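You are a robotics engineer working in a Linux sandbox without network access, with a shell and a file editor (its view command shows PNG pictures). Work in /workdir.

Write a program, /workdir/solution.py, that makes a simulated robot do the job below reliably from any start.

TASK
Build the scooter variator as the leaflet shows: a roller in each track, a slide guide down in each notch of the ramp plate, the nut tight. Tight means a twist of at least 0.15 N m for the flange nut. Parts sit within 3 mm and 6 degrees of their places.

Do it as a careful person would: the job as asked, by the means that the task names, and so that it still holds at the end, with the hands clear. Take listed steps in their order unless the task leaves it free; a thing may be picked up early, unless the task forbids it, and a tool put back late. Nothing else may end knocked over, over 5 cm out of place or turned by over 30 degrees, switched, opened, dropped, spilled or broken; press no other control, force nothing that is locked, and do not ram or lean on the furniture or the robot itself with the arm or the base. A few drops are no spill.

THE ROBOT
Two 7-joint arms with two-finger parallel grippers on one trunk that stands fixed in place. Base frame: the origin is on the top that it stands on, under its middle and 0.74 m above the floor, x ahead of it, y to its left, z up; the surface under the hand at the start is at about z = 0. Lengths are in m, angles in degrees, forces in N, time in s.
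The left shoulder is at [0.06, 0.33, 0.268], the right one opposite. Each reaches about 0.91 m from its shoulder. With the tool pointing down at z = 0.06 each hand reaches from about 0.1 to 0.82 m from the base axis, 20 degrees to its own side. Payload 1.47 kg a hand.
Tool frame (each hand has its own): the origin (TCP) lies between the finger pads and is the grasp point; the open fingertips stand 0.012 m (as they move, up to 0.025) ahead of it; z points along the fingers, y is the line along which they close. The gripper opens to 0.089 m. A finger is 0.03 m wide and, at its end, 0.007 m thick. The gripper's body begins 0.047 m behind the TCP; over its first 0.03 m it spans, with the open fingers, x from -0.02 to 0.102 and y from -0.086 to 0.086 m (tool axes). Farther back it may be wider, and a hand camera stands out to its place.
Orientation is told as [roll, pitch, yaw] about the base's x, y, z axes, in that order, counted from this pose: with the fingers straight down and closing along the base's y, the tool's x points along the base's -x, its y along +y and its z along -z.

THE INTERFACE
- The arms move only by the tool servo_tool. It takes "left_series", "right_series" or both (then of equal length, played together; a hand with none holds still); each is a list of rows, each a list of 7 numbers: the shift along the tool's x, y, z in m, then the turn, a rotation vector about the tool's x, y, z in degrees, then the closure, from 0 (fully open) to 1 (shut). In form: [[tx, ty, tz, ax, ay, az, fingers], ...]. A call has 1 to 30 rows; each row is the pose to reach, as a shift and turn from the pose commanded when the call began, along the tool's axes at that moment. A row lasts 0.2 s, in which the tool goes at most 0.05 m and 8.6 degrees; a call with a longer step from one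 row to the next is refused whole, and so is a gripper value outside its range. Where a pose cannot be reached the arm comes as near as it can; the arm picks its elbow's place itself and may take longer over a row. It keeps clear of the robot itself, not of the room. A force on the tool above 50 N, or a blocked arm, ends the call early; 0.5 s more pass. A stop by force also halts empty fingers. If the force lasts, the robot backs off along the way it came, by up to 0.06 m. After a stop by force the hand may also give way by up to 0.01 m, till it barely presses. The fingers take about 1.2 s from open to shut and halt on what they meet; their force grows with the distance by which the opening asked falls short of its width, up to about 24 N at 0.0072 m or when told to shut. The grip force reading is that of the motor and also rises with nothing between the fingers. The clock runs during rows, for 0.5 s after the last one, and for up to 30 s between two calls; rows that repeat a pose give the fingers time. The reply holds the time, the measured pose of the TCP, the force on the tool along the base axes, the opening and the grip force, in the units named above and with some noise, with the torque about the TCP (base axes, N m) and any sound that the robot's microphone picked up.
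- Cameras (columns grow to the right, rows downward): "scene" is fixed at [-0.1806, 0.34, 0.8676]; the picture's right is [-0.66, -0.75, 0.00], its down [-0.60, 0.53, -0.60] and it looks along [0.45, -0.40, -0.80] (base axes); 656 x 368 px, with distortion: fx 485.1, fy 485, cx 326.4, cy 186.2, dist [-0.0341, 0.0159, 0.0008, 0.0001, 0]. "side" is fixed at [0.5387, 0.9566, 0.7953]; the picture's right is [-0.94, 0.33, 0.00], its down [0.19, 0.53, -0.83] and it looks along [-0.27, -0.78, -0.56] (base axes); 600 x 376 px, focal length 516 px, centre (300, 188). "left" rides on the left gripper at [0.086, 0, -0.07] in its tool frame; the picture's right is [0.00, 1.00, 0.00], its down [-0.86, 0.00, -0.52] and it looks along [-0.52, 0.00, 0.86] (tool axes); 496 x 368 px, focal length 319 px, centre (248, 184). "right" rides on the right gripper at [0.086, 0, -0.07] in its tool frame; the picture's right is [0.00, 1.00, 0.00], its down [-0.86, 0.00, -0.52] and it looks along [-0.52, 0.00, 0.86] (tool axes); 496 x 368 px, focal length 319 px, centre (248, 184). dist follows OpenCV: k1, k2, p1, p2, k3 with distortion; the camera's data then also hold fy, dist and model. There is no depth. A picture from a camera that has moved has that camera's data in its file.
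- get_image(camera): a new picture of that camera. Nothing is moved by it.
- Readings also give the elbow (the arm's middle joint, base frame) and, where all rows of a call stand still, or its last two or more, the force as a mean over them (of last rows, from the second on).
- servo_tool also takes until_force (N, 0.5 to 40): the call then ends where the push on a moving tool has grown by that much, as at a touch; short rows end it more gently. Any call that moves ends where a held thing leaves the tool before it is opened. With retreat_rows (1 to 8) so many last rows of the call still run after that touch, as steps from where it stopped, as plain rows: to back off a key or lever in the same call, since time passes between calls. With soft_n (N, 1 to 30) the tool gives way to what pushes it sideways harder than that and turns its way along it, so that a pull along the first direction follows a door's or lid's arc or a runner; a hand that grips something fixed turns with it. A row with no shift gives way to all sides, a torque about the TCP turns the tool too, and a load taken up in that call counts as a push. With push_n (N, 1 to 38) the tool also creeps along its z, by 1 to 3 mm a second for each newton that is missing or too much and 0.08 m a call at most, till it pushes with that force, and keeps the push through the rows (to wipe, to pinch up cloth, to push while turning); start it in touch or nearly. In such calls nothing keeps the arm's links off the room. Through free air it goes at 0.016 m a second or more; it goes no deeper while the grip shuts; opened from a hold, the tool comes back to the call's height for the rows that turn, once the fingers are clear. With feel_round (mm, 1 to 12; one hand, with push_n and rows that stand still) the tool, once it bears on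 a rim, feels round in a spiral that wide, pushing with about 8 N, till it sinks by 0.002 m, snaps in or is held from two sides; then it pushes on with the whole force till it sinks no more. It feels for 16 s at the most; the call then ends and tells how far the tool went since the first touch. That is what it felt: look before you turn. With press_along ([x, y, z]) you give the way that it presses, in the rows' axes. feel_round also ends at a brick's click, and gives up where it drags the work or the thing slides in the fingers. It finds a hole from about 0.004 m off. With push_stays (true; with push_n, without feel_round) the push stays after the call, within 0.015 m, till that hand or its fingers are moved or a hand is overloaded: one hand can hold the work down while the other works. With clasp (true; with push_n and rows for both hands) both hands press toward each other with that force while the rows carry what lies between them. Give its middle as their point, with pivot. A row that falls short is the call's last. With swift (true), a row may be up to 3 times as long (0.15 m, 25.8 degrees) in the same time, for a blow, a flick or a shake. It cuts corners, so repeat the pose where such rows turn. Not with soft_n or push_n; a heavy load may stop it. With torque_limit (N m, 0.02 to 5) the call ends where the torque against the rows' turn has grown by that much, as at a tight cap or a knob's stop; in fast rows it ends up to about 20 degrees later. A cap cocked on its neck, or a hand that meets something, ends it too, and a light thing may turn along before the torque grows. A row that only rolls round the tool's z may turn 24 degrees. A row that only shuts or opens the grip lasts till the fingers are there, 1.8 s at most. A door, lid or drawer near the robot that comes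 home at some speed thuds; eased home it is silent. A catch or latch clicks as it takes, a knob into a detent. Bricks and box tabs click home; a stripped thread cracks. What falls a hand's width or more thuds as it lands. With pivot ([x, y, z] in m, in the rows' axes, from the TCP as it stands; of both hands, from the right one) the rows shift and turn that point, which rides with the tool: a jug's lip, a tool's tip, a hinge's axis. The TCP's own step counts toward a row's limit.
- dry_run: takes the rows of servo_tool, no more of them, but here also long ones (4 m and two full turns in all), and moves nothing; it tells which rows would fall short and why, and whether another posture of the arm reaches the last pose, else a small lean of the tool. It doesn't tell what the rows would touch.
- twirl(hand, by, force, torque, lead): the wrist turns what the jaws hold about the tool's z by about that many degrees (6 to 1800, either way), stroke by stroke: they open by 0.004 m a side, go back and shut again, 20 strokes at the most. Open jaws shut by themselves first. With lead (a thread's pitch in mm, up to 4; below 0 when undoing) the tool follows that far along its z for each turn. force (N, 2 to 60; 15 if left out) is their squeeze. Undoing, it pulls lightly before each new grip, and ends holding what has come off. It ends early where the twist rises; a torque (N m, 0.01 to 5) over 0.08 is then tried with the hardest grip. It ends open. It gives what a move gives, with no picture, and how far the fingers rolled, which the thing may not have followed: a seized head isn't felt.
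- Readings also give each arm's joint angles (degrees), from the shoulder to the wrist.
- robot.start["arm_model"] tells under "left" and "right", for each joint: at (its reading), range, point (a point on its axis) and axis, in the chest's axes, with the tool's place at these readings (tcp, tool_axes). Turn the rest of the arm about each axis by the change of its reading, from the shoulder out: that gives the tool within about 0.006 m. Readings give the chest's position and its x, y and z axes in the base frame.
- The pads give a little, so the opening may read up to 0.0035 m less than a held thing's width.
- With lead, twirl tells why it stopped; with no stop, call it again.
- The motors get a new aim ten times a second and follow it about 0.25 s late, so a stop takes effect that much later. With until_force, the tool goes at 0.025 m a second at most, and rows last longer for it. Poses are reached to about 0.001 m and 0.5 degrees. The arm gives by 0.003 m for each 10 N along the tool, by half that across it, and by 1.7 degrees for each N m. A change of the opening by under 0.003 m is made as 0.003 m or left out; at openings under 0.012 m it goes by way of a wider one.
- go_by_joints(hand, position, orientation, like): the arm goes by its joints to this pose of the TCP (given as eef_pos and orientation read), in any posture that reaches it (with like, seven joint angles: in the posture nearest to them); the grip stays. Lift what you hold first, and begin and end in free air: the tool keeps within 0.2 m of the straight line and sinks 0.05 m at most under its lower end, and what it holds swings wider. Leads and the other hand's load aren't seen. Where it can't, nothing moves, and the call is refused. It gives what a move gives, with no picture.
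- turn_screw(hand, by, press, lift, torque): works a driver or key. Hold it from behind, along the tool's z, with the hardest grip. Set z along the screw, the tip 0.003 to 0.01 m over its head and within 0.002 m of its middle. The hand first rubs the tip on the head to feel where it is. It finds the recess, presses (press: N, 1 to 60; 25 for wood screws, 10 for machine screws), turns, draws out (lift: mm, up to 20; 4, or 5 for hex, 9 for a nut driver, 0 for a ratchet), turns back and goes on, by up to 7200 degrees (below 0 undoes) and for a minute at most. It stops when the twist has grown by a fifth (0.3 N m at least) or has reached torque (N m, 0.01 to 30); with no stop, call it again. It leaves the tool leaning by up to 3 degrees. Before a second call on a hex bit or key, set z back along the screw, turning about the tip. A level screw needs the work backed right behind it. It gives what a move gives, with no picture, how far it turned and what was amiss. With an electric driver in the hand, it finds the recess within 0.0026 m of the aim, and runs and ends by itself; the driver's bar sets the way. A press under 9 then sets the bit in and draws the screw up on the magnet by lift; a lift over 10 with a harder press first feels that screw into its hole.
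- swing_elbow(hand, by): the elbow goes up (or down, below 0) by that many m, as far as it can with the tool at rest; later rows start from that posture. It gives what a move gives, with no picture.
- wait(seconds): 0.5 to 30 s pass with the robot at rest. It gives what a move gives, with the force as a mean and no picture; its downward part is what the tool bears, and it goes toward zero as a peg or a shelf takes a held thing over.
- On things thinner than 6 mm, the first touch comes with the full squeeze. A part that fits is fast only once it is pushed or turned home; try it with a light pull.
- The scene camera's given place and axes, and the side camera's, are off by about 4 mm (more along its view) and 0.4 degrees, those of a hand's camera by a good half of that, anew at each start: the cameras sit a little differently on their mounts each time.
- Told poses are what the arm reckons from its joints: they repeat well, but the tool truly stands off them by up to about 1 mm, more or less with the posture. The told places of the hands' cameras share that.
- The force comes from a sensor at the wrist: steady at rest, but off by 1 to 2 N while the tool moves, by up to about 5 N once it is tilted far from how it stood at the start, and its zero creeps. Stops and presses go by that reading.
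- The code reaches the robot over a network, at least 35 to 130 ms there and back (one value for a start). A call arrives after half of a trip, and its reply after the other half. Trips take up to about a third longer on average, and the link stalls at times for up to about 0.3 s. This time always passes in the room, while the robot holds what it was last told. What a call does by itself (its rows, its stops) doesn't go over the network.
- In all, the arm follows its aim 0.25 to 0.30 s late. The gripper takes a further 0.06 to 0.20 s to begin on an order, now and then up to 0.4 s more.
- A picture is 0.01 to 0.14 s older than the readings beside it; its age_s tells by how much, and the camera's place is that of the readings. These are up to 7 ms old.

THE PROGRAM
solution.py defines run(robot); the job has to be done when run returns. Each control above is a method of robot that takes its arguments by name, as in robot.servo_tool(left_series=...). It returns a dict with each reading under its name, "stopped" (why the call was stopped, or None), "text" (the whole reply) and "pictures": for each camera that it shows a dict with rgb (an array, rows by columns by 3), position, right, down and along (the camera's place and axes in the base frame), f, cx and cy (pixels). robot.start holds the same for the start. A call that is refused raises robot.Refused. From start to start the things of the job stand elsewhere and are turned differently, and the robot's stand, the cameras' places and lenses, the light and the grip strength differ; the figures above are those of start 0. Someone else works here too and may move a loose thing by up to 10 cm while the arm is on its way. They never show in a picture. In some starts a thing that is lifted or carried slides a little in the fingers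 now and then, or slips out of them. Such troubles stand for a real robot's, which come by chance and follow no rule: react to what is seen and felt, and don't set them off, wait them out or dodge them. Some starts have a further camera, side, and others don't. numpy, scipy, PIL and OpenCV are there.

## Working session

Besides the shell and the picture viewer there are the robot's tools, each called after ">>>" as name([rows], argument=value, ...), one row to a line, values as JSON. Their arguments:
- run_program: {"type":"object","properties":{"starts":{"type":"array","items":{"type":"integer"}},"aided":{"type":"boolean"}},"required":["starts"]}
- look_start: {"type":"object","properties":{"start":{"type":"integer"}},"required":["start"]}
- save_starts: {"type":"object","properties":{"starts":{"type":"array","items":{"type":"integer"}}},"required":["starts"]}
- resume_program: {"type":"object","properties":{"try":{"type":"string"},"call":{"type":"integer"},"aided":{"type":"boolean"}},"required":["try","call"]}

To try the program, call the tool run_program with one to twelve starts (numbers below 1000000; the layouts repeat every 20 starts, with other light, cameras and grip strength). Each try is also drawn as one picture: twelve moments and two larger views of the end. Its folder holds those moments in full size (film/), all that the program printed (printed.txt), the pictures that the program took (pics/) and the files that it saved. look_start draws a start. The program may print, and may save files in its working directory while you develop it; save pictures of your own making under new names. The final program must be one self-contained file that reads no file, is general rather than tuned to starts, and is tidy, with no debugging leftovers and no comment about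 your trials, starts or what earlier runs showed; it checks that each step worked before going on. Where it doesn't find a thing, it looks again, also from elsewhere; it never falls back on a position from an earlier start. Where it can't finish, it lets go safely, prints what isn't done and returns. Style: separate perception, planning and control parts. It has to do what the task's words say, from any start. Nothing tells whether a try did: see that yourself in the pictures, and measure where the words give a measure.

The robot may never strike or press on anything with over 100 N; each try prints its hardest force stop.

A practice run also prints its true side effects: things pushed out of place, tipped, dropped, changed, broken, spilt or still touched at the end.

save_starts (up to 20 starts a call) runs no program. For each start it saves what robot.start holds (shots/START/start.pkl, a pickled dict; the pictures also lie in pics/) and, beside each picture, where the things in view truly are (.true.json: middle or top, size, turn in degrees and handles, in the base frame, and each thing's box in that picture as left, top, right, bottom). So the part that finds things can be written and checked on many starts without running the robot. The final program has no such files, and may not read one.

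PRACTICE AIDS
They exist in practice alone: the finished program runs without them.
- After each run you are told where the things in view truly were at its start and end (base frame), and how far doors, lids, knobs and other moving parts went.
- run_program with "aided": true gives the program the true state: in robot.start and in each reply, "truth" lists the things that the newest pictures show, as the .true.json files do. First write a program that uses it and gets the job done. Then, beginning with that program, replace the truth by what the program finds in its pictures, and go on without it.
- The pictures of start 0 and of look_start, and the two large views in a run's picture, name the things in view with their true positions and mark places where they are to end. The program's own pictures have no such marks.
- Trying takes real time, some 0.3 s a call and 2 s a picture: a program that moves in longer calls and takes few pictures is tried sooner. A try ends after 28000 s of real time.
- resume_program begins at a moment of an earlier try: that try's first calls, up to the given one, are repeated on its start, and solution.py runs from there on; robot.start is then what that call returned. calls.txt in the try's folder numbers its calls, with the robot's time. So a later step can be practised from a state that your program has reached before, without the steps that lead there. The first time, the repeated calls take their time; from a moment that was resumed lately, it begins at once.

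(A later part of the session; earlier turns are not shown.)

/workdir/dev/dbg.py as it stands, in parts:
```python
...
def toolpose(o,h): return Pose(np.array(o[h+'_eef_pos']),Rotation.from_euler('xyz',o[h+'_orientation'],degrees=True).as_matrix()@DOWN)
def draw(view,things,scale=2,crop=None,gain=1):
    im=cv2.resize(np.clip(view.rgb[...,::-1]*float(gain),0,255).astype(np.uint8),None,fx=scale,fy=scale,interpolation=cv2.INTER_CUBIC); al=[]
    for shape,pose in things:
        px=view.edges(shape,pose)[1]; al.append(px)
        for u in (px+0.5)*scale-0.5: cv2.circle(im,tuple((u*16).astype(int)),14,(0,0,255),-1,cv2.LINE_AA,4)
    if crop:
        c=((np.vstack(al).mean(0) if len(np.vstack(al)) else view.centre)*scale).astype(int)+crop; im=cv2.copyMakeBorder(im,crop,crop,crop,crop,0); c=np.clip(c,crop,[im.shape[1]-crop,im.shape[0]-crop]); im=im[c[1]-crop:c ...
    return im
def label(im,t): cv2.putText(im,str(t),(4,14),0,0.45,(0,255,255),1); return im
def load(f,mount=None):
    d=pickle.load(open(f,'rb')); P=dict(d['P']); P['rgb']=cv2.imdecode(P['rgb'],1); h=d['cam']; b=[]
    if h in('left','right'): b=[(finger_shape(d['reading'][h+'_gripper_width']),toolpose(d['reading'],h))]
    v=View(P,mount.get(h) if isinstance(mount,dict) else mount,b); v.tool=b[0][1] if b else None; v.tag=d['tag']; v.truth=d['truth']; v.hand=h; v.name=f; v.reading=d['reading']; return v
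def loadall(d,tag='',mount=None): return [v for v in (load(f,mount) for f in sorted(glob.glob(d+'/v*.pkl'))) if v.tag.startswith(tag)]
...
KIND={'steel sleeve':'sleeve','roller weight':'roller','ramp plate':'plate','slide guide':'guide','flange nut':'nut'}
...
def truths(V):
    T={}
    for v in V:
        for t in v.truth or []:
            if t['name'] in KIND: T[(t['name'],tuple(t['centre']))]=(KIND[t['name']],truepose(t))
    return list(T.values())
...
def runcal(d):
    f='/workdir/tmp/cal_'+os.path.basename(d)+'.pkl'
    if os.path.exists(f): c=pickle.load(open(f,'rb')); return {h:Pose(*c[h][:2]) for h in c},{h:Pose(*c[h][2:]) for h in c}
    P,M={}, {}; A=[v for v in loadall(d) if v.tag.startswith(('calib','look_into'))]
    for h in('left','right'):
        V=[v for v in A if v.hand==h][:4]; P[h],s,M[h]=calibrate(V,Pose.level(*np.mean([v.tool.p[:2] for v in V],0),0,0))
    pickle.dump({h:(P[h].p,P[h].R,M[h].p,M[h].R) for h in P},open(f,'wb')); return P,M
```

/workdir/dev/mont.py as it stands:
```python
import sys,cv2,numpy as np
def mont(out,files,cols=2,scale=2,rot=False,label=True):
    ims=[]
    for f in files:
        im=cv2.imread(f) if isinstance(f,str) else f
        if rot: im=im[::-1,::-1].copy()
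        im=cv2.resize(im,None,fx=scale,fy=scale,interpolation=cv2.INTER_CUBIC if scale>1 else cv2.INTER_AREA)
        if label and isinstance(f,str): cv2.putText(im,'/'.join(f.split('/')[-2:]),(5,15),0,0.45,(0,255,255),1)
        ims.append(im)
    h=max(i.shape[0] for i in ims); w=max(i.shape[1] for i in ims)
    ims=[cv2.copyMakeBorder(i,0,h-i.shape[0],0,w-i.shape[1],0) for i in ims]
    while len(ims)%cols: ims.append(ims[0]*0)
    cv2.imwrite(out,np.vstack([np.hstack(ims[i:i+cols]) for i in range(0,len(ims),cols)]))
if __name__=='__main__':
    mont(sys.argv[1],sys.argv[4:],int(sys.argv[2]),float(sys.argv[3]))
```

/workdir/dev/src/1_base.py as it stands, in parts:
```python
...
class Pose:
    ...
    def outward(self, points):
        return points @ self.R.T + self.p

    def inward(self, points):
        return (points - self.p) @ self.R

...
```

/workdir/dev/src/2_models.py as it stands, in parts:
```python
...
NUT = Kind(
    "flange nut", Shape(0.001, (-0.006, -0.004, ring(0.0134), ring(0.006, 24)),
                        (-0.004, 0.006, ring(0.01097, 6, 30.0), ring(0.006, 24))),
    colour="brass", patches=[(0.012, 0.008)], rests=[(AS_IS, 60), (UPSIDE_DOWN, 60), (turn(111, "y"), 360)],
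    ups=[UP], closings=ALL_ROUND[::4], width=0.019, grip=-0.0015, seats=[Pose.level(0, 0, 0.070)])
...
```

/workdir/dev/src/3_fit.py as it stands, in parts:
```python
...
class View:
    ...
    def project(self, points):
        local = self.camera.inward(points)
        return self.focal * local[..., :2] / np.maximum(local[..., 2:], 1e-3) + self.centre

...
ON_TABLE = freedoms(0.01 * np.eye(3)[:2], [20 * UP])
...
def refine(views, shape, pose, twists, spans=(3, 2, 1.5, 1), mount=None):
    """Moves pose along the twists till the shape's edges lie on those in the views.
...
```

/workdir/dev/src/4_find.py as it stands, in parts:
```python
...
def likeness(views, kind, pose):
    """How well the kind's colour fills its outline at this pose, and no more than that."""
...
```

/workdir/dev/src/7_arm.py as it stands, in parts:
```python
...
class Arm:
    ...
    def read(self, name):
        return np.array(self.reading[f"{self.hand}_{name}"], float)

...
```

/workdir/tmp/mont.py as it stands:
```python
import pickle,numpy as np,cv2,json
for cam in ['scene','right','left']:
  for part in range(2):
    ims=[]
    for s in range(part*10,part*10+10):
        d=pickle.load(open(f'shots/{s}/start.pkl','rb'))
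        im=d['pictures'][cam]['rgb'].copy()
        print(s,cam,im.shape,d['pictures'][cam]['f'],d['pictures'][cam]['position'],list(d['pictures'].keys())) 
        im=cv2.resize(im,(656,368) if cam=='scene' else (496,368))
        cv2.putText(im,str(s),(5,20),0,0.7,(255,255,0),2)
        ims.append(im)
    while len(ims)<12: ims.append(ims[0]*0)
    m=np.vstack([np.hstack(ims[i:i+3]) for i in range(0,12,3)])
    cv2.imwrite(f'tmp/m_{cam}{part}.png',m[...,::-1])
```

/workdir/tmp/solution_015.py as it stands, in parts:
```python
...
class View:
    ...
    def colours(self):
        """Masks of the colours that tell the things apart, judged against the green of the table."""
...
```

>>> run_program(starts=[1,2,3,14], aided=true)

```text
start 1: the program ran to its end; ended at 625 s after 305 calls; force stops 0; side effects: none; picture: runs/017_start1/film.png
truly, at the start (base frame, m): steel sleeve middle [0.447, -0.207, 0.021], turned 37.0 degrees; roller weight middle [0.369, 0.221, 0.016], turned -24.0 degrees; roller weight middle [0.351, 0.181, 0.016], turned -24.0 degrees; roller weight middle [0.333, 0.141, 0.016], turned -24.0 degrees; roller weight middle [0.421, 0.198, 0.016], turned 156.0 degrees; roller weight middle [0.404, 0.158, 0.016], turned 156.0 degrees; roller weight middle [0.386, 0.118, 0.016], turned 156.0 degrees; ramp plate middle [0.156, -0.213, 0.007], turned 98.0 degrees; slide guide middle [0.165, -0.006, 0.009], turned 159.0 degrees; slide guide middle [0.244, -0.064, 0.009], turned 30.0 degrees; slide guide middle [0.21, 0.08, 0.009], turned 149.0 degrees; flange nut middle [0.458, -0.04, 0.006], turned -50.0 degrees; roller board middle [0.377, 0.169, 0.004], turned -114.0 degrees; leaflet middle [0.596, -0.14, 0.133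], turned -90.0 degrees
truly, at the end (base frame, m): steel sleeve middle [0.355, -0.06, 0.029], turned 46.0 degrees; roller weight middle [0.355, -0.087, 0.04], turned -90.0 degrees; roller weight middle [0.379, -0.073, 0.04], turned -30.0 degrees; roller weight middle [0.331, -0.073, 0.04], turned -152.0 degrees; roller weight middle [0.355, -0.033, 0.04], turned 90.0 degrees; roller weight middle [0.331, -0.046, 0.04], turned 150.0 degrees; roller weight middle [0.379, -0.046, 0.04], turned 30.0 degrees; ramp plate middle [0.355, -0.059, 0.057], turned 180.0 degrees; slide guide middle [0.375, -0.096, 0.053], turned -60.0 degrees; slide guide middle [0.375, -0.024, 0.053], turned 60.0 degrees; slide guide middle [0.313, -0.059, 0.053], turned 180.0 degrees; flange nut middle [0.355, -0.06, 0.07], turned -110.0 degrees; new brake pad middle [0.395, 0.506, 0.031], turned -90.0 degrees; pad pin middle [0.275, 0.546, 0.016], turned -88.0 degrees; pad stand middle [0.395, 0.53, 0.01], turned -90.0 degrees; new brake pad middle [0.395, 0.554, 0.031], turned 90.0 degrees
The variator is built and its nut is tight.

start 2: the program ran to its end; ended at 730 s after 398 calls; force stops 0; side effects: none; picture: runs/017_start2/film.png
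truly, at the start (base frame, m): steel sleeve middle [0.263, -0.267, 0.021], turned 122.0 degrees; roller weight middle [0.29, 0.147, 0.016], turned 13.0 degrees; roller weight middle [0.3, 0.104, 0.016], turned 13.0 degrees; roller weight middle [0.31, 0.061, 0.016], turned 13.0 degrees; roller weight middle [0.345, 0.16, 0.016], turned -167.0 degrees; roller weight middle [0.356, 0.118, 0.016], turned -167.0 degrees; roller weight middle [0.366, 0.075, 0.016], turned -167.0 degrees; ramp plate middle [0.386, -0.311, 0.007], turned 150.0 degrees; slide guide middle [0.421, -0.099, 0.009], turned 69.0 degrees; slide guide middle [0.15, -0.147, 0.009], turned 17.0 degrees; slide guide middle [0.212, -0.002, 0.009], turned 85.0 degrees; flange nut middle [0.416, -0.158, 0.006], turned -32.0 degrees; leaflet middle [0.571, -0.115, 0.133], turned -90.0 degrees; roller board middle [0.328, 0.111, 0.004], turned -77.0 degrees
truly, at the end (base frame, m): steel sleeve middle [0.305, -0.11, 0.029], turned -142.0 degrees; roller weight middle [0.281, -0.096, 0.04], turned -30.0 degrees; roller weight middle [0.281, -0.124, 0.04], turned 30.0 degrees; roller weight middle [0.329, -0.096, 0.04], turned -150.0 degrees; roller weight middle [0.329, -0.123, 0.04], turned -30.0 degrees; ramp plate middle [0.306, -0.11, 0.057], turned 180.0 degrees; slide guide middle [0.326, -0.074, 0.053], turned 60.0 degrees; slide guide middle [0.263, -0.11, 0.053], turned 180.0 degrees; slide guide middle [0.326, -0.146, 0.053], turned -61.0 degrees; flange nut middle [0.305, -0.11, 0.07], turned 18.0 degrees; leaflet middle [0.573, 0.57, 0.133], turned -90.0 degrees; roller board middle [0.328, 0.111, 0.004], turned -77.0 degrees; leaflet middle [0.571, -0.115, 0.133], turned -90.0 degrees
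Setback: the slide guide isn't where it was seen.
The variator is built and its nut is tight.

start 3: the program ran to its end; ended at 647 s after 335 calls; force stops 0; side effects: none; picture: runs/017_start3/film.png
truly, at the start (base frame, m): steel sleeve middle [0.152, -0.155, 0.021], turned 11.0 degrees; roller weight middle [0.244, 0.23, 0.016], turned -34.0 degrees; roller weight middle [0.219, 0.194, 0.016], turned -34.0 degrees; roller weight middle [0.195, 0.157, 0.016], turned -34.0 degrees; roller weight middle [0.292, 0.198, 0.016], turned 146.0 degrees; roller weight middle [0.267, 0.162, 0.016], turned 146.0 degrees; roller weight middle [0.242, 0.125, 0.016], turned 146.0 degrees; ramp plate middle [0.346, -0.206, 0.007], turned 19.0 degrees; slide guide middle [0.167, -0.018, 0.009], turned -5.0 degrees; slide guide middle [0.457, -0.004, 0.009], turned -46.0 degrees; slide guide middle [0.267, 0.031, 0.009], turned 114.0 degrees; flange nut middle [0.218, -0.006, 0.006], turned 101.0 degrees; leaflet middle [0.608, -0.107, 0.133], turned -96.0 degrees; roller board middle [0.243, 0.178, 0.004], turned -124.0 degrees
truly, at the end (base frame, m): steel sleeve middle [0.355, -0.01, 0.029], turned 85.0 degrees; roller weight middle [0.355, 0.018, 0.04], turned -90.0 degrees; roller weight middle [0.331, 0.004, 0.04], turned 150.0 degrees; roller weight middle [0.379, 0.005, 0.04], turned 30.0 degrees; roller weight middle [0.355, -0.037, 0.04], turned -91.0 degrees; roller weight middle [0.379, -0.024, 0.04], turned -30.0 degrees; roller weight middle [0.331, -0.023, 0.04], turned -150.0 degrees; ramp plate middle [0.355, -0.01, 0.057], turned 60.0 degrees; slide guide middle [0.313, -0.01, 0.054], turned -180.0 degrees; slide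 guide middle [0.375, -0.046, 0.053], turned -61.0 degrees; slide guide middle [0.376, 0.026, 0.053], turned 60.0 degrees; flange nut middle [0.355, -0.01, 0.07], turned 158.0 degrees; new brake pad middle [0.395, 0.556, 0.031], turned -90.0 degrees; roller board middle [0.243, 0.178, 0.004], turned -124.0 degrees; pad pin middle [0.275, 0.596, 0.016], turned -88.0 degrees; pad stand middle [0.395, 0.58, 0.01], turned -90.0 degrees
The variator is built and its nut is tight.

start 14: the program ran to its end; ended at 780 s after 446 calls; force stops 0; side effects: none; picture: runs/017_start14/film.png
truly, at the start (base frame, m): steel sleeve middle [0.416, 0.149, 0.021], turned 161.0 degrees; roller weight middle [0.24, 0.238, 0.016], turned -2.0 degrees; roller weight middle [0.239, 0.194, 0.016], turned -2.0 degrees; roller weight middle [0.237, 0.15, 0.016], turned -2.0 degrees; roller weight middle [0.297, 0.236, 0.016], turned 178.0 degrees; roller weight middle [0.296, 0.192, 0.016], turned 178.0 degrees; roller weight middle [0.294, 0.148, 0.016], turned 178.0 degrees; ramp plate middle [0.387, -0.217, 0.007], turned 60.0 degrees; slide guide middle [0.472, -0.124, 0.009], turned 30.0 degrees; slide guide middle [0.398, 0.323, 0.009], turned -47.0 degrees; slide guide middle [0.481, -0.051, 0.009], turned 175.0 degrees; flange nut middle [0.201, 0.05, 0.006], turned -73.0 degrees; new brake pad middle [0.395, 0.556, 0.031], turned -90.0 degrees; leaflet middle [0.616, -0.029, 0.133], turned -94.0 degrees; roller board middle [0.267, 0.193, 0.004], turned -92.0 degrees; pad stand middle [0.395, 0.58, 0.01], turned -90.0 degrees
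truly, at the end (base frame, m): steel sleeve middle [0.355, -0.01, 0.029], turned 44.0 degrees; roller weight middle [0.379, 0.004, 0.04], turned -150.0 degrees; roller weight middle [0.331, 0.004, 0.04], turned 150.0 degrees; roller weight middle [0.331, -0.024, 0.04], turned -151.0 degrees; roller weight middle [0.379, -0.024, 0.04], turned -30.0 degrees; roller weight middle [0.355, -0.037, 0.04], turned 90.0 degrees; roller weight middle [0.355, 0.017, 0.04], turned -90.0 degrees; ramp plate middle [0.355, -0.01, 0.057], turned 60.0 degrees; slide guide middle [0.376, 0.026, 0.053], turned 60.0 degrees; slide guide middle [0.313, -0.01, 0.053], turned 180.0 degrees; slide guide middle [0.376, -0.046, 0.053], turned -60.0 degrees; flange nut middle [0.355, -0.01, 0.07], turned -150.0 degrees; new brake pad middle [0.395, 0.556, 0.031], turned -90.0 degrees; roller board middle [0.267, 0.193, 0.004], turned -92.0 degrees; pad pin middle [0.275, 0.596, 0.016], turned -88.0 degrees; pad stand middle [0.395, 0.58, 0.01], turned -90.0 degrees
Setback: the roller doesn't look the same twice.
Setback: the ramp plate doesn't go down into its place.
The variator is built and its nut is tight.
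```

```bash
cd /workdir && python3 dev/rep.py 017 && cat > dev/lg.sh <<'EOF'
#!/bin/bash
# lg.sh run from to : compact log
grep -n "" /workdir/runs/$1*/log.txt | sed -n "$2,$3p" | grep -v "# off" | sed -e 's/J\[[^]]*\]//' -e 's/t=[0-9.]* //' -e "s/{'until_force': \([0-9]*\)}/uf\1/" -e 's/, /,/g' -e 's/  */ /g' | cut -c1-${4:-150}
EOF
chmod +x dev/lg.sh; python3 - <<'EOF'
exec(open('dev/dbg.py').read())
last={}
for f in sorted(glob.glob('runs/017_start2/v*.pkl')):
    D=pickle.load(open(f,'rb')); r=[t['centre'] for t in D['truth'] if t['name']=='roller weight' and abs(t['centre'][2]-0.04)<0.002]
    if len(r)==6: last=(f,D['tag'],r)
print(last)
EOF
```

```text
017_start1 cal 0.38 0.6 0.53 | loc sle0.45 rol0.47 pla0.63 gui0.55 nut0.28 | held sle1:0.48/0.3 rol6:0.37/1.2 pla1:0.49/0.5 gui3:0.43/1.0 nut1:0.65/0.4 | seat sle0.19/0.6 rol0.39/0.8 pla0.45/0.5 gui0.48/0.7 nut0.45/0.4 | flips 1 F 6
017_start14 cal 0.52 0.56 0.62 | loc sle0.65 rol0.48 pla0.77 gui0.66 nut0.34 | held sle1:0.63/0.1 rol6:0.40/2.0 pla4:0.33/1.5 gui3:0.43/0.6 nut1:0.58/0.7 | seat sle0.21/0.7 rol0.09/2.3 pla0.10/1.9 gui0.48/0.5 nut0.65/0.3 | flips 4 F 3
     227:the roller doesn't look the same twice. 440:the ramp plate doesn't go down into its place.
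017_start2 cal 0.44 0.6 0.57 | loc sle0.53 rol0.50 pla0.69 gui0.22 nut0.76 | held sle3:0.43/1.6 rol7:0.53/1.0 pla1:0.71/0.2 gui3:0.55/0.7 nut1:0.70/0.3 | seat sle0.16/0.6 rol0.35/1.3 pla0.50/0.5 gui0.08/2.7 nut0.51/0.1 | flips 2 F 5
     380:the slide guide isn't where it was seen.
017_start3 cal 0.57 0.56 0.59 | loc sle0.57 rol0.53 pla0.66 gui0.57 nut0.40 | held sle1:0.59/0.4 rol6:0.45/1.0 pla1:0.64/0.0 gui3:0.47/0.9 nut1:0.62/0.4 | seat sle0.17/0.9 rol0.42/0.6 pla0.48/0.8 gui0.51/1.2 nut0.43/0.5 | flips 2 F 3
('runs/017_start2/v093.pkl', 'look_into_pulley', [[0.305, -0.082, 0.04], [0.281, -0.096, 0.04], [0.281, -0.124, 0.04], [0.305, -0.137, 0.04], [0.329, -0.096, 0.04], [0.329, -0.123, 0.04]])
```

```bash
cd /workdir && dev/lg.sh 017_start14 196 228; echo; dev/lg.sh 017_start14 392 442; echo; dev/lg.sh 017_start2 36 92
```

```text
196: # locate roller [238.0,194.1,17.4] [91.5,1.3,175.8] 0.52
197:148 servo l [0.2365,0.1947,0.1149] [0.5,-0.5,-1.2] F[0.1,0.1,-0.1] w=0.0267 
199:149 go_by l [0.308,0.1914,0.1143] [-1.1,-15.6,-17.3] F[0.3,0.0,-0.1] w=0.0267 
200:150 go_by l [0.3642,0.1684,0.1327] [2.3,-29.4,-36.6] F[0.2,-0.1,0.4] w=0.0267 
201:151 go_by l [0.3958,0.1318,0.1637] [11.9,-39.4,-61.7] F[0.7,0.6,0.4] w=0.0267 
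202:152 go_by l [0.3955,0.092,0.1944] [26.5,-41.8,-91.4] F[0.3,-0.1,0.3] w=0.0267 
203:153 go_by l [0.369,0.062,0.2126] [37.1,-36.1,-119.1] F[0.6,0.0,0.4] w=0.0267 
204:154 go_by l [0.3267,0.0524,0.2103] [38.9,-25.0,-139.9] F[0.6,0.0,0.5] w=0.0267 
205:155 go_by l [0.2835,0.0696,0.1868] [32.4,-14.0,-156.7] F[0.2,0.1,0.2] w=0.0267 
206:156 go_by l [0.2525,0.118,0.152] [19.0,-4.8,-170.7] F[0.3,0.0,0.2] w=0.0267 
207:157 go_by l [0.2393,0.1942,0.1233] [0.1,0.1,177.2] F[0.1,-0.1,0.2] w=0.0267 
208:158 servo l [0.2396,0.1942,0.0701] [0.0,0.0,177.2] F[0.3,0.0,0.2] w=0.0267 uf8 
210:159 picture 34 left examine roller
211: # locate roller [237.5,194.2,16.3] [90.6,0.5,-0.2] 0.56
212:160 servo l [0.2395,0.1943,0.1145] [0.1,0.0,177.2] F[0.2,-0.1,0.1] w=0.0267 
214:161 go_by l [0.256,0.1181,0.1465] [18.7,-4.1,-170.0] F[0.1,0.1,0.3] w=0.0267 
215:162 go_by l [0.2888,0.0715,0.1822] [32.6,-12.9,-155.4] F[0.3,0.2,0.3] w=0.0267 
216:163 go_by l [0.3331,0.0571,0.2085] [39.2,-24.2,-138.4] F[0.4,0.0,0.3] w=0.0267 
217:164 go_by l [0.375,0.0684,0.2136] [37.6,-34.8,-117.7] F[0.3,-0.3,0.3] w=0.0267 
218:165 go_by l [0.3991,0.0992,0.1966] [27.5,-41.1,-90.7] F[0.5,-0.2,0.3] w=0.0267 
219:166 go_by l [0.3971,0.1377,0.168] [12.8,-39.1,-61.2] F[0.7,-0.2,0.6] w=0.0267 
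220:167 go_by l [0.3656,0.1718,0.1384] [3.0,-29.7,-36.3] F[0.5,0.0,0.1] w=0.0267 
221:168 go_by l [0.3083,0.1935,0.1212] [-1.0,-15.8,-17.0] F[0.1,-0.2,0.1] w=0.0267 
222:169 go_by l [0.2371,0.1944,0.1235] [-0.1,-0.3,-0.8] F[0.0,0.3,0.0] w=0.0267 
223:170 servo l [0.2365,0.1948,0.0704] [0.2,-0.1,-0.9] F[0.0,0.0,0.0] w=0.0267 uf8 
225:171 picture 35 left examine roller
226: # locate roller [237.8,195.2,14.6] [91.1,-0.2,1.0] 0.48
227: # PRINT Setback: the roller doesn't look the same twice.
228:172 servo l [0.2361,0.1951,0.1158] [0.2,-0.1,-0.9] F[0.1,0.0,-0.3] w=0.0267 

392:282 servo r [0.3553,0.0179,0.135] [0.2,0.1,90.0] F[-0.3,-0.1,-0.4] w=0.0208 
394:283 go_by r [0.3551,-0.0104,0.1348] [0.2,0.2,92.2] F[-0.2,-0.2,-0.1] w=0.0208 
395:284 picture 64 right look_into_pulley
396:285 go_by r [0.3555,-0.0103,0.1353] [-0.1,0.1,-177.6] F[-0.1,0.0,-0.2] w=0.0208 
397:286 picture 65 right look_into_pulley
398: # seated roller d[-0.8,-0.8,-0.0] r[0.0,-0.1,-0.2] 0.59
399:287 go_by r [0.3873,-0.2171,0.1152] [-0.2,0.0,-150.1] F[-0.3,-0.1,-0.1] w=0.0208 
400:288 servo r [0.3873,-0.2171,0.1151] [-0.2,0.0,-150.1] F[-0.3,0.0,-0.1] w=0.04 
401:289 picture 66 right examine ramp plate
402: # locate ramp plate [387.4,-216.9,7.0] [0.0,0.0,60.5] 0.77
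403:290 go_by r [0.3873,-0.2169,0.1172] [-0.2,0.0,-149.5] F[-0.4,-0.4,-0.2] w=0.04 
404:291 servo r [0.3869,-0.2173,0.0585] [-0.2,0.0,-149.5] F[-0.2,0.0,-0.6] w=0.04 uf8 
406:292 picture 67 right examine ramp plate
407: # locate ramp plate [387.3,-216.9,7.7] [-0.2,-0.3,60.5] 0.78
408:293 servo r [0.3869,-0.217,0.0457] [-0.2,0.0,-149.5] F[-0.3,-0.2,-0.2] w=0.04 
410:294 servo r [0.3868,-0.2171,0.0298] [-0.2,0.0,-149.6] F[-0.1,-0.2,-0.4] w=0.04 uf6 
412:295 servo r [0.3868,-0.2171,0.0298] [-0.2,0.0,-149.5] F[-0.2,-0.1,-0.2] w=0.0279 
413:296 servo r [0.3869,-0.2175,0.1171] [-0.2,0.0,-149.6] F[-0.3,0.0,-2.4] w=0.0279 
415:297 go_by r [0.3551,-0.0112,0.129] [-0.1,0.3,-149.8] F[-0.3,-0.1,-2.1] w=0.0279 
416:298 servo r [0.3558,-0.0106,0.1166] [-0.3,-0.1,-149.8] F[-0.4,-0.1,-2.2] w=0.0279 
418:299 picture 68 right line_up
419: # held ramp plate [ 0.1 -0. 22.8] d[1.5,-0.1,-0.0] r[-0.0,-0.0,-0.1] 0.34
420:300 servo r [0.354,-0.0117,0.1091] [-0.3,-0.2,-150.3] F[-0.3,-0.1,-2.4] w=0.0279 uf8 
422:301 servo r [0.3549,-0.0109,0.0829] [-0.3,-0.2,-150.3] F[-0.4,-0.2,-2.4] w=0.0279 uf5 stopped in row 3 (right hand): the force on the tool changed
424:302 servo r [0.3546,-0.0115,0.1173] [-0.3,-0.1,-150.3] F[-0.2,-0.3,-2.5] w=0.0279 
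426:303 picture 69 right line_up
427: # held ramp plate [ 0.1 -0. 22.8] d[1.2,0.0,-0.0] r[-0.0,0.0,0.3] 0.33
428:304 servo r [0.3544,-0.0105,0.1087] [-0.3,-0.1,-149.8] F[-0.6,0.1,-2.1] w=0.0279 uf8 
430:305 servo r [0.355,-0.0103,0.0829] [-0.3,0.0,-149.8] F[-0.3,0.0,-2.2] w=0.0279 uf5 stopped in row 3 (right hand): the force on the tool changed by
432:306 servo r [0.355,-0.0101,0.1172] [-0.3,0.0,-149.8] F[-0.4,-0.1,-2.1] w=0.0279 
434:307 picture 70 right line_up
435: # held ramp plate [ 0.1 -0. 22.8] d[1.1,0.1,0.0] r[0.0,0.0,0.6] 0.35
436:308 servo r [0.3548,-0.0102,0.1087] [-0.3,-0.1,-149.8] F[-0.5,0.3,-2.4] w=0.0279 uf8 
438:309 servo r [0.3552,-0.01,0.0829] [-0.3,0.0,-149.8] F[-0.3,0.0,-2.0] w=0.0279 uf5 stopped in row 3 (right hand): the force on the tool changed by 
440: # PRINT Setback: the ramp plate doesn't go down into its place.
441:310 servo r [0.3548,-0.0102,0.1166] [-0.3,0.0,-149.8] F[-0.8,-0.2,-2.3] w=0.0279 

36:32 servo r [0.2626,-0.2679,0.1151] [-0.1,0.0,-0.2] F[-0.1,0.2,0.1] w=0.036 
37:33 picture 15 right examine sleeve
38: # locate sleeve [262.9,-267.1,20.7] [0.0,0.0,11.8] 0.53
39:34 go_by r [0.3374,-0.2986,0.1501] [-10.4,-16.8,-3.3] F[-0.4,0.5,-0.3] w=0.036 
40:35 go_by r [0.3971,-0.2983,0.1932] [-16.2,-32.3,0.0] F[-0.4,0.3,0.1] w=0.036 
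41:36 go_by r [0.4367,-0.269,0.2253] [-18.9,-43.9,7.2] F[0.0,0.3,0.1] w=0.036 
42:37 go_by r [0.4513,-0.2256,0.2356] [-18.4,-50.1,16.0] F[-1.0,-0.1,0.3] w=0.036 
43:38 go_by r [0.4405,-0.1842,0.2215] [-13.7,-49.7,22.1] F[-0.4,1.0,0.5] w=0.036 
44:39 go_by r [0.4081,-0.1627,0.1924] [-6.2,-43.8,24.8] F[-0.2,-0.1,-0.3] w=0.036 
45:40 go_by r [0.3603,-0.1688,0.161] [0.2,-31.9,26.3] F[0.1,0.3,-0.1] w=0.036 
46:41 go_by r [0.3077,-0.2062,0.1408] [2.7,-17.1,26.8] F[-0.2,0.0,-0.1] w=0.036 
47:42 go_by r [0.2624,-0.2672,0.1432] [0.3,-0.1,24.9] F[0.2,0.3,0.1] w=0.036 
48:43 servo r [0.2629,-0.2671,0.0863] [0.2,-0.1,24.9] F[-0.1,0.3,0.3] w=0.036 uf8 
50:44 picture 16 right examine sleeve
51: # locate sleeve [264.9,-266.9,17.9] [-0.2,-0.5,-3.4] 0.59
52:45 servo r [0.2634,-0.2675,0.0732] [0.2,-0.1,27.9] F[-0.1,0.2,0.3] w=0.036 
54:46 servo r [0.2631,-0.2677,0.0569] [-0.1,0.2,27.8] F[0.3,0.4,0.3] w=0.036 uf6 
56:47 servo r [0.2632,-0.2676,0.0569] [-0.1,0.1,27.8] F[0.3,0.4,0.7] w=0.024 
57:48 servo r [0.2633,-0.2678,0.1443] [-0.1,0.2,27.8] F[0.3,0.4,-1.1] w=0.024 
59:49 go_by r [0.3272,-0.1831,0.1507] [11.9,-16.0,-0.8] F[-0.2,0.3,-1.2] w=0.024 
60:50 go_by r [0.3854,-0.1226,0.183] [32.9,-16.1,-35.5] F[0.0,0.5,-0.9] w=0.024 
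61:51 go_by r [0.432,-0.0919,0.2227] [47.4,0.7,-66.3] F[0.0,0.4,-1.1] w=0.024 
62:52 go_by r [0.4615,-0.09,0.2486] [46.9,23.7,-95.0] F[0.0,0.6,-1.1] w=0.024 
63:53 go_by r [0.4679,-0.104,0.2465] [27.4,40.2,-134.4] F[0.0,0.5,-0.9] w=0.024 
64:54 go_by r [0.4453,-0.1195,0.2178] [0.0,36.6,179.7] F[0.0,0.5,-1.2] w=0.024 
65:55 go_by r [0.3903,-0.1227,0.1781] [-9.6,18.0,146.2] F[0.2,0.6,-0.8] w=0.024 
66:56 go_by r [0.3056,-0.1108,0.1557] [-0.1,-0.1,120.0] F[0.8,-0.1,-0.7] w=0.024 
67:57 servo r [0.3056,-0.1109,0.1435] [-0.1,-0.1,120.1] F[0.1,0.1,-0.9] w=0.024 
69:58 picture 17 right line_up
70: # held sleeve [-0.3 0. 36.2] d[-1.4,0.2,-0.0] r[-0.0,-0.0,-0.0] 0.46
71:59 servo r [0.3066,-0.1121,0.1355] [-0.1,-0.1,120.1] F[0.0,0.4,-0.8] w=0.024 uf8 
73:60 servo r [0.3056,-0.1111,0.0834] [-0.1,-0.1,120.1] F[-0.2,0.7,-1.0] w=0.024 uf5 stopped in row 3 (right hand): the force on the tool changed by a
75:61 servo r [0.3066,-0.1122,0.1444] [-0.1,-0.1,120.1] F[0.1,0.4,-0.9] w=0.024 
77:62 picture 18 right line_up
78: # held sleeve [-0.3 0. 36.2] d[-1.6,0.1,0.0] r[-0.0,0.0,-0.0] 0.43
79:63 servo r [0.3068,-0.112,0.1365] [-0.1,-0.1,120.1] F[0.2,0.2,-0.8] w=0.024 uf8 
81:64 servo r [0.3058,-0.1111,0.0869] [-0.1,-0.1,120.1] F[-0.3,0.9,-1.1] w=0.024 uf5 stopped in row 3 (right hand): the force on the tool changed by a
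83:65 servo r [0.3063,-0.1124,0.144] [-0.2,0.1,120.0] F[0.2,0.3,-0.8] w=0.024 
85:66 picture 19 right line_up
86: # held sleeve [-0.3 0. 36.2] d[-1.6,0.4,0.0] r[0.0,0.0,-0.0] 0.48
87:67 servo r [0.3063,-0.1122,0.1362] [-0.2,0.1,120.0] F[0.1,0.4,-0.8] w=0.024 uf8 
89:68 servo r [0.3056,-0.1112,0.0772] [-0.2,0.1,120.0] F[-0.2,0.9,-0.7] w=0.024 uf5 stopped in row 4 (right hand): the force on the tool changed by as
91:69 servo r [0.3056,-0.1112,0.0772] [-0.2,0.1,120.0] F[0.2,0.4,0.0] w=0.03 
92:70 servo r [0.3054,-0.1115,0.1348] [-0.2,0.1,120.0] F[0.2,0.1,-0.3] w=0.03 
```

```bash
cd /workdir && cat > dev/inhand.py <<'EOF'
exec(open('dev/dbg.py').read())
import re
for d in sorted(sum((glob.glob(f'runs/{a}*') for a in sys.argv[1:]),[])):
    out=[]; L=open(d+'/log.txt').read().splitlines()
    for i,l in enumerate(L):
        m=re.match(r'\d+ picture (\d+) \w+ line_up',l)
        if not m: continue
        D=pickle.load(open(d+f'/v{int(m[1]):03d}.pkl','rb'))
        h=re.match(r'   # held (\D+) \[(.*?)\] d\[(.*?)\].* ([\d.]+)$',L[i+1]); p0=np.array(h[2].split(),float); dd=np.array(eval(h[3]))
        T=toolpose(D['reading'],D['cam']); tip=T.outward(np.array([0,0,0.025]))
        for t in [t for t in D['truth'] if t['name'] in KIND and np.linalg.norm(t['centre']-tip)<0.02]:
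            q=T.inward(np.array(t['centre']))*1e3-p0
            out.append(f"{m[1]}{h[1][:3]}(x{q[0]:.1f} z{q[2]:.1f} t{t['tilt']:.0f}|{dd[0]:.1f} {h[4]})")
    print(d[5:],' '.join(out))
EOF
python3 dev/inhand.py 016 017; python3 - <<'EOF'
import pickle
D=pickle.load(open('/workdir/runs/017_start14/v068.pkl','rb')); print([t for t in D['truth'] if t['name']=='ramp plate'])
EOF
```

```text
016_start0 17sle(x-0.9 z-0.2 t0|-1.2 0.48) 22rol(x0.8 z0.3 t90|0.7 0.68) 27rol(x0.3 z-0.3 t90|2.4 0.43) 32rol(x-0.3 z-0.5 t90|-0.3 0.79) 37rol(x0.8 z2.7 t90|2.7 0.43) 42rol(x-0.1 z-0.6 t90|-0.3 0.66) 47rol(x-0.1 z-0.9 t90|0.3 0.79) 52ram(x0.2 z-0.3 t0|-0.4 0.64) 57sli(x0.1 z0.3 t0|0.5 0.42) 62sli(x0.2 z-0.4 t0|-0.1 0.52) 67sli(x-0.2 z0.0 t0|0.1 0.45) 72fla(x-0.4 z0.5 t0|-0.0 0.73)
016_start12 24sle(x-0.3 z0.4 t0|0.9 0.38) 29rol(x2.1 z0.6 t90|1.4 0.57) 34rol(x1.7 z-0.6 t90|1.4 0.7) 39rol(x0.7 z-0.3 t90|-0.4 0.6) 44rol(x0.8 z-1.3 t90|-0.0 0.58) 49rol(x0.0 z-0.4 t90|-0.6 0.71) 54rol(x1.1 z-0.4 t90|-0.5 0.66)
017_start1 17sle(x0.6 z-1.0 t0|-0.2 0.48) 22rol(x1.9 z-0.4 t90|1.1 0.68) 27rol(x1.7 z-0.4 t90|0.7 0.37) 32rol(x0.5 z-0.4 t89|-0.2 0.52) 37rol(x0.2 z-0.5 t90|-0.1 0.51) 42rol(x1.2 z-0.7 t90|0.5 0.49) 47rol(x1.8 z-0.0 t90|1.2 0.57) 52ram(x-0.4 z0.3 t0|-0.5 0.49) 57sli(x-0.2 z-0.2 t0|-0.4 0.43) 62sli(x-0.8 z-0.3 t0|-0.5 0.5) 67sli(x-0.0 z-0.7 t0|-1.0 0.56) 72fla(x-0.0 z0.0 t0|-0.4 0.65)
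017_start14 17sle(x-0.0 z0.0 t0|0.0 0.63) 22rol(x-0.2 z-0.9 t90|-0.2 0.4) 27rol(x1.9 z-0.3 t90|2.0 0.56) 48rol(x0.8 z-0.4 t90|-0.1 0.62) 53rol(x0.5 z0.2 t90|0.2 0.63) 58rol(x1.0 z0.4 t90|0.7 0.72) 63rol(x0.5 z-0.1 t90|-0.1 0.83) 68ram(x0.4 z3.8 t0|1.5 0.34) 69ram(x0.5 z3.5 t0|1.2 0.33) 70ram(x-0.0 z3.4 t0|1.1 0.35) 83ram(x0.7 z0.5 t0|-0.2 0.75) 88sli(x0.7 z-0.1 t0|-0.2 0.61) 93sli(x-0.7 z0.4 t0|0.5 0.43) 98sli(x0.1 z-0.2 t0|-0.5 0.61) 103fla(x0.3 z-1.0 t0|-0.7 0.58)
017_start2 17sle(x-0.7 z0.3 t0|-1.4 0.46) 18sle(x-1.0 z0.2 t2|-1.6 0.43) 19sle(x-1.1 z-0.2 t1|-1.6 0.48) 24rol(x0.5 z-0.6 t91|0.2 0.7) 29rol(x0.1 z-0.2 t90|0.5 0.64) 34rol(x-0.2 z-0.7 t90|-0.8 0.53) 35rol(x-0.6 z-0.5 t90|-1.0 0.71) 40rol(x1.5 z-0.1 t90|0.5 0.61) 45rol(x0.8 z-1.1 t90|-0.4 0.59) 50rol(x-0.6 z-0.3 t90|-0.8 0.55) 55ram(x0.2 z-0.5 t0|-0.1 0.71) 60sli(x0.7 z0.8 t0|0.1 0.55) 77sli(x-0.0 z0.2 t0|-0.3 0.72) 86sli(x-1.1 z-0.1 t0|-0.7 0.56) 91fla(x0.8 z-0.0 t0|-0.1 0.7)
017_start3 17sle(x0.3 z-0.2 t0|-0.3 0.59) 22rol(x1.3 z-0.1 t90|0.2 0.73) 27rol(x2.2 z-0.8 t90|0.5 0.66) 32rol(x-1.7 z-0.3 t90|-0.7 0.45) 37rol(x1.3 z-0.2 t90|0.6 0.68) 42rol(x0.1 z-0.8 t90|-1.0 0.49) 47rol(x-0.1 z-0.7 t90|0.2 0.6) 52ram(x-0.8 z0.3 t0|-0.0 0.64) 57sli(x0.8 z-0.3 t0|0.4 0.68) 64sli(x-1.2 z-0.2 t0|0.3 0.47) 69sli(x1.1 z0.6 t0|0.9 0.65) 74fla(x0.5 z-0.1 t0|0.0 0.62)
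[{'name': 'ramp plate', 'centre': [0.356, -0.01, 0.09], 'size': [0.097, 0.097, 0.014], 'yaw': 58.0, 'tilt': 0, 'foot_top_z': [0.083, 0.098]}]
```

```bash
cd /workdir && grep -h -n -B1 "locate flange" runs/017_start{1,14,3}/log.txt | grep -v "^--" | cut -c1-110; dev/lg.sh 017_start2 366 381 | grep -e "#" -e picture; cat > tmp/t.py <<'EOF'
exec(open('dev/dbg.py').read())
ims=[]
for d in ('runs/017_start1','runs/017_start14','runs/017_start3'):
    P,M=runcal(d)
    for v in loadall(d,'examine flange',M):
        k,p=[t for t in truths([v]) if t[0]=='nut'][0]
        im=draw(v,[],3); c=(v.project(p.p)*3).astype(int); r=110
        a=im[c[1]-r:c[1]+r,c[0]-r:c[0]+r].copy(); m=cv2.resize(v.colours['brass'].astype(np.uint8)*255,None,fx=3,fy=3)[c[1]-r:c[1]+r,c[0]-r:c[0]+r]
        ims+=[label(a,f"{refine([v],NUT.shape,p,ON_TABLE)[1]:.2f} {likeness([v],NUT,p):.2f}"),np.dstack([m]*3)]
mont('tmp/a.png',ims,4,1)
EOF
python3 tmp/t.py
```

```text
418-282 picture 70 right examine flange nut
419:   # locate flange nut [458.6, -39.5, 6.0] [0.0, 0.0, 12.3] 0.28
423-285 picture 71 right examine flange nut
424:   # locate flange nut [458.8, -39.7, 7.2] [-0.1, 0.5, 10.2] 0.43
609-424 picture 101 left examine flange nut
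610:   # locate flange nut [200.6, 50.4, 6.0] [0.0, 0.0, 45.0] 0.34
614-427 picture 102 left examine flange nut
615:   # locate flange nut [201.1, 50.6, 7.1] [1.6, 2.0, 46.4] 0.38
458-313 picture 72 left examine flange nut
459:   # locate flange nut [218.4, -6.6, 6.0] [0.0, 0.0, 42.4] 0.4
463-316 picture 73 left examine flange nut
464:   # locate flange nut [218.9, -7.0, 7.8] [1.1, 0.3, 41.4] 0.46
367:244 picture 61 right look_into_pulley
369:246 picture 62 right look_into_pulley
370: # seated slide guide d[0.1,-0.0,0.9] r[0.6,-0.7,0.1] 0.48
373:249 picture 63 right examine slide guide
374: # locate slide guide [212.5,-1.8,8.5] [0.0,0.0,85.2] 0.6
378:252 picture 64 right examine slide guide
379: # locate slide guide [212.4,-1.8,8.8] [1.2,1.6,85.6] 0.22
380: # PRINT Setback: the slide guide isn't where it was seen.
```

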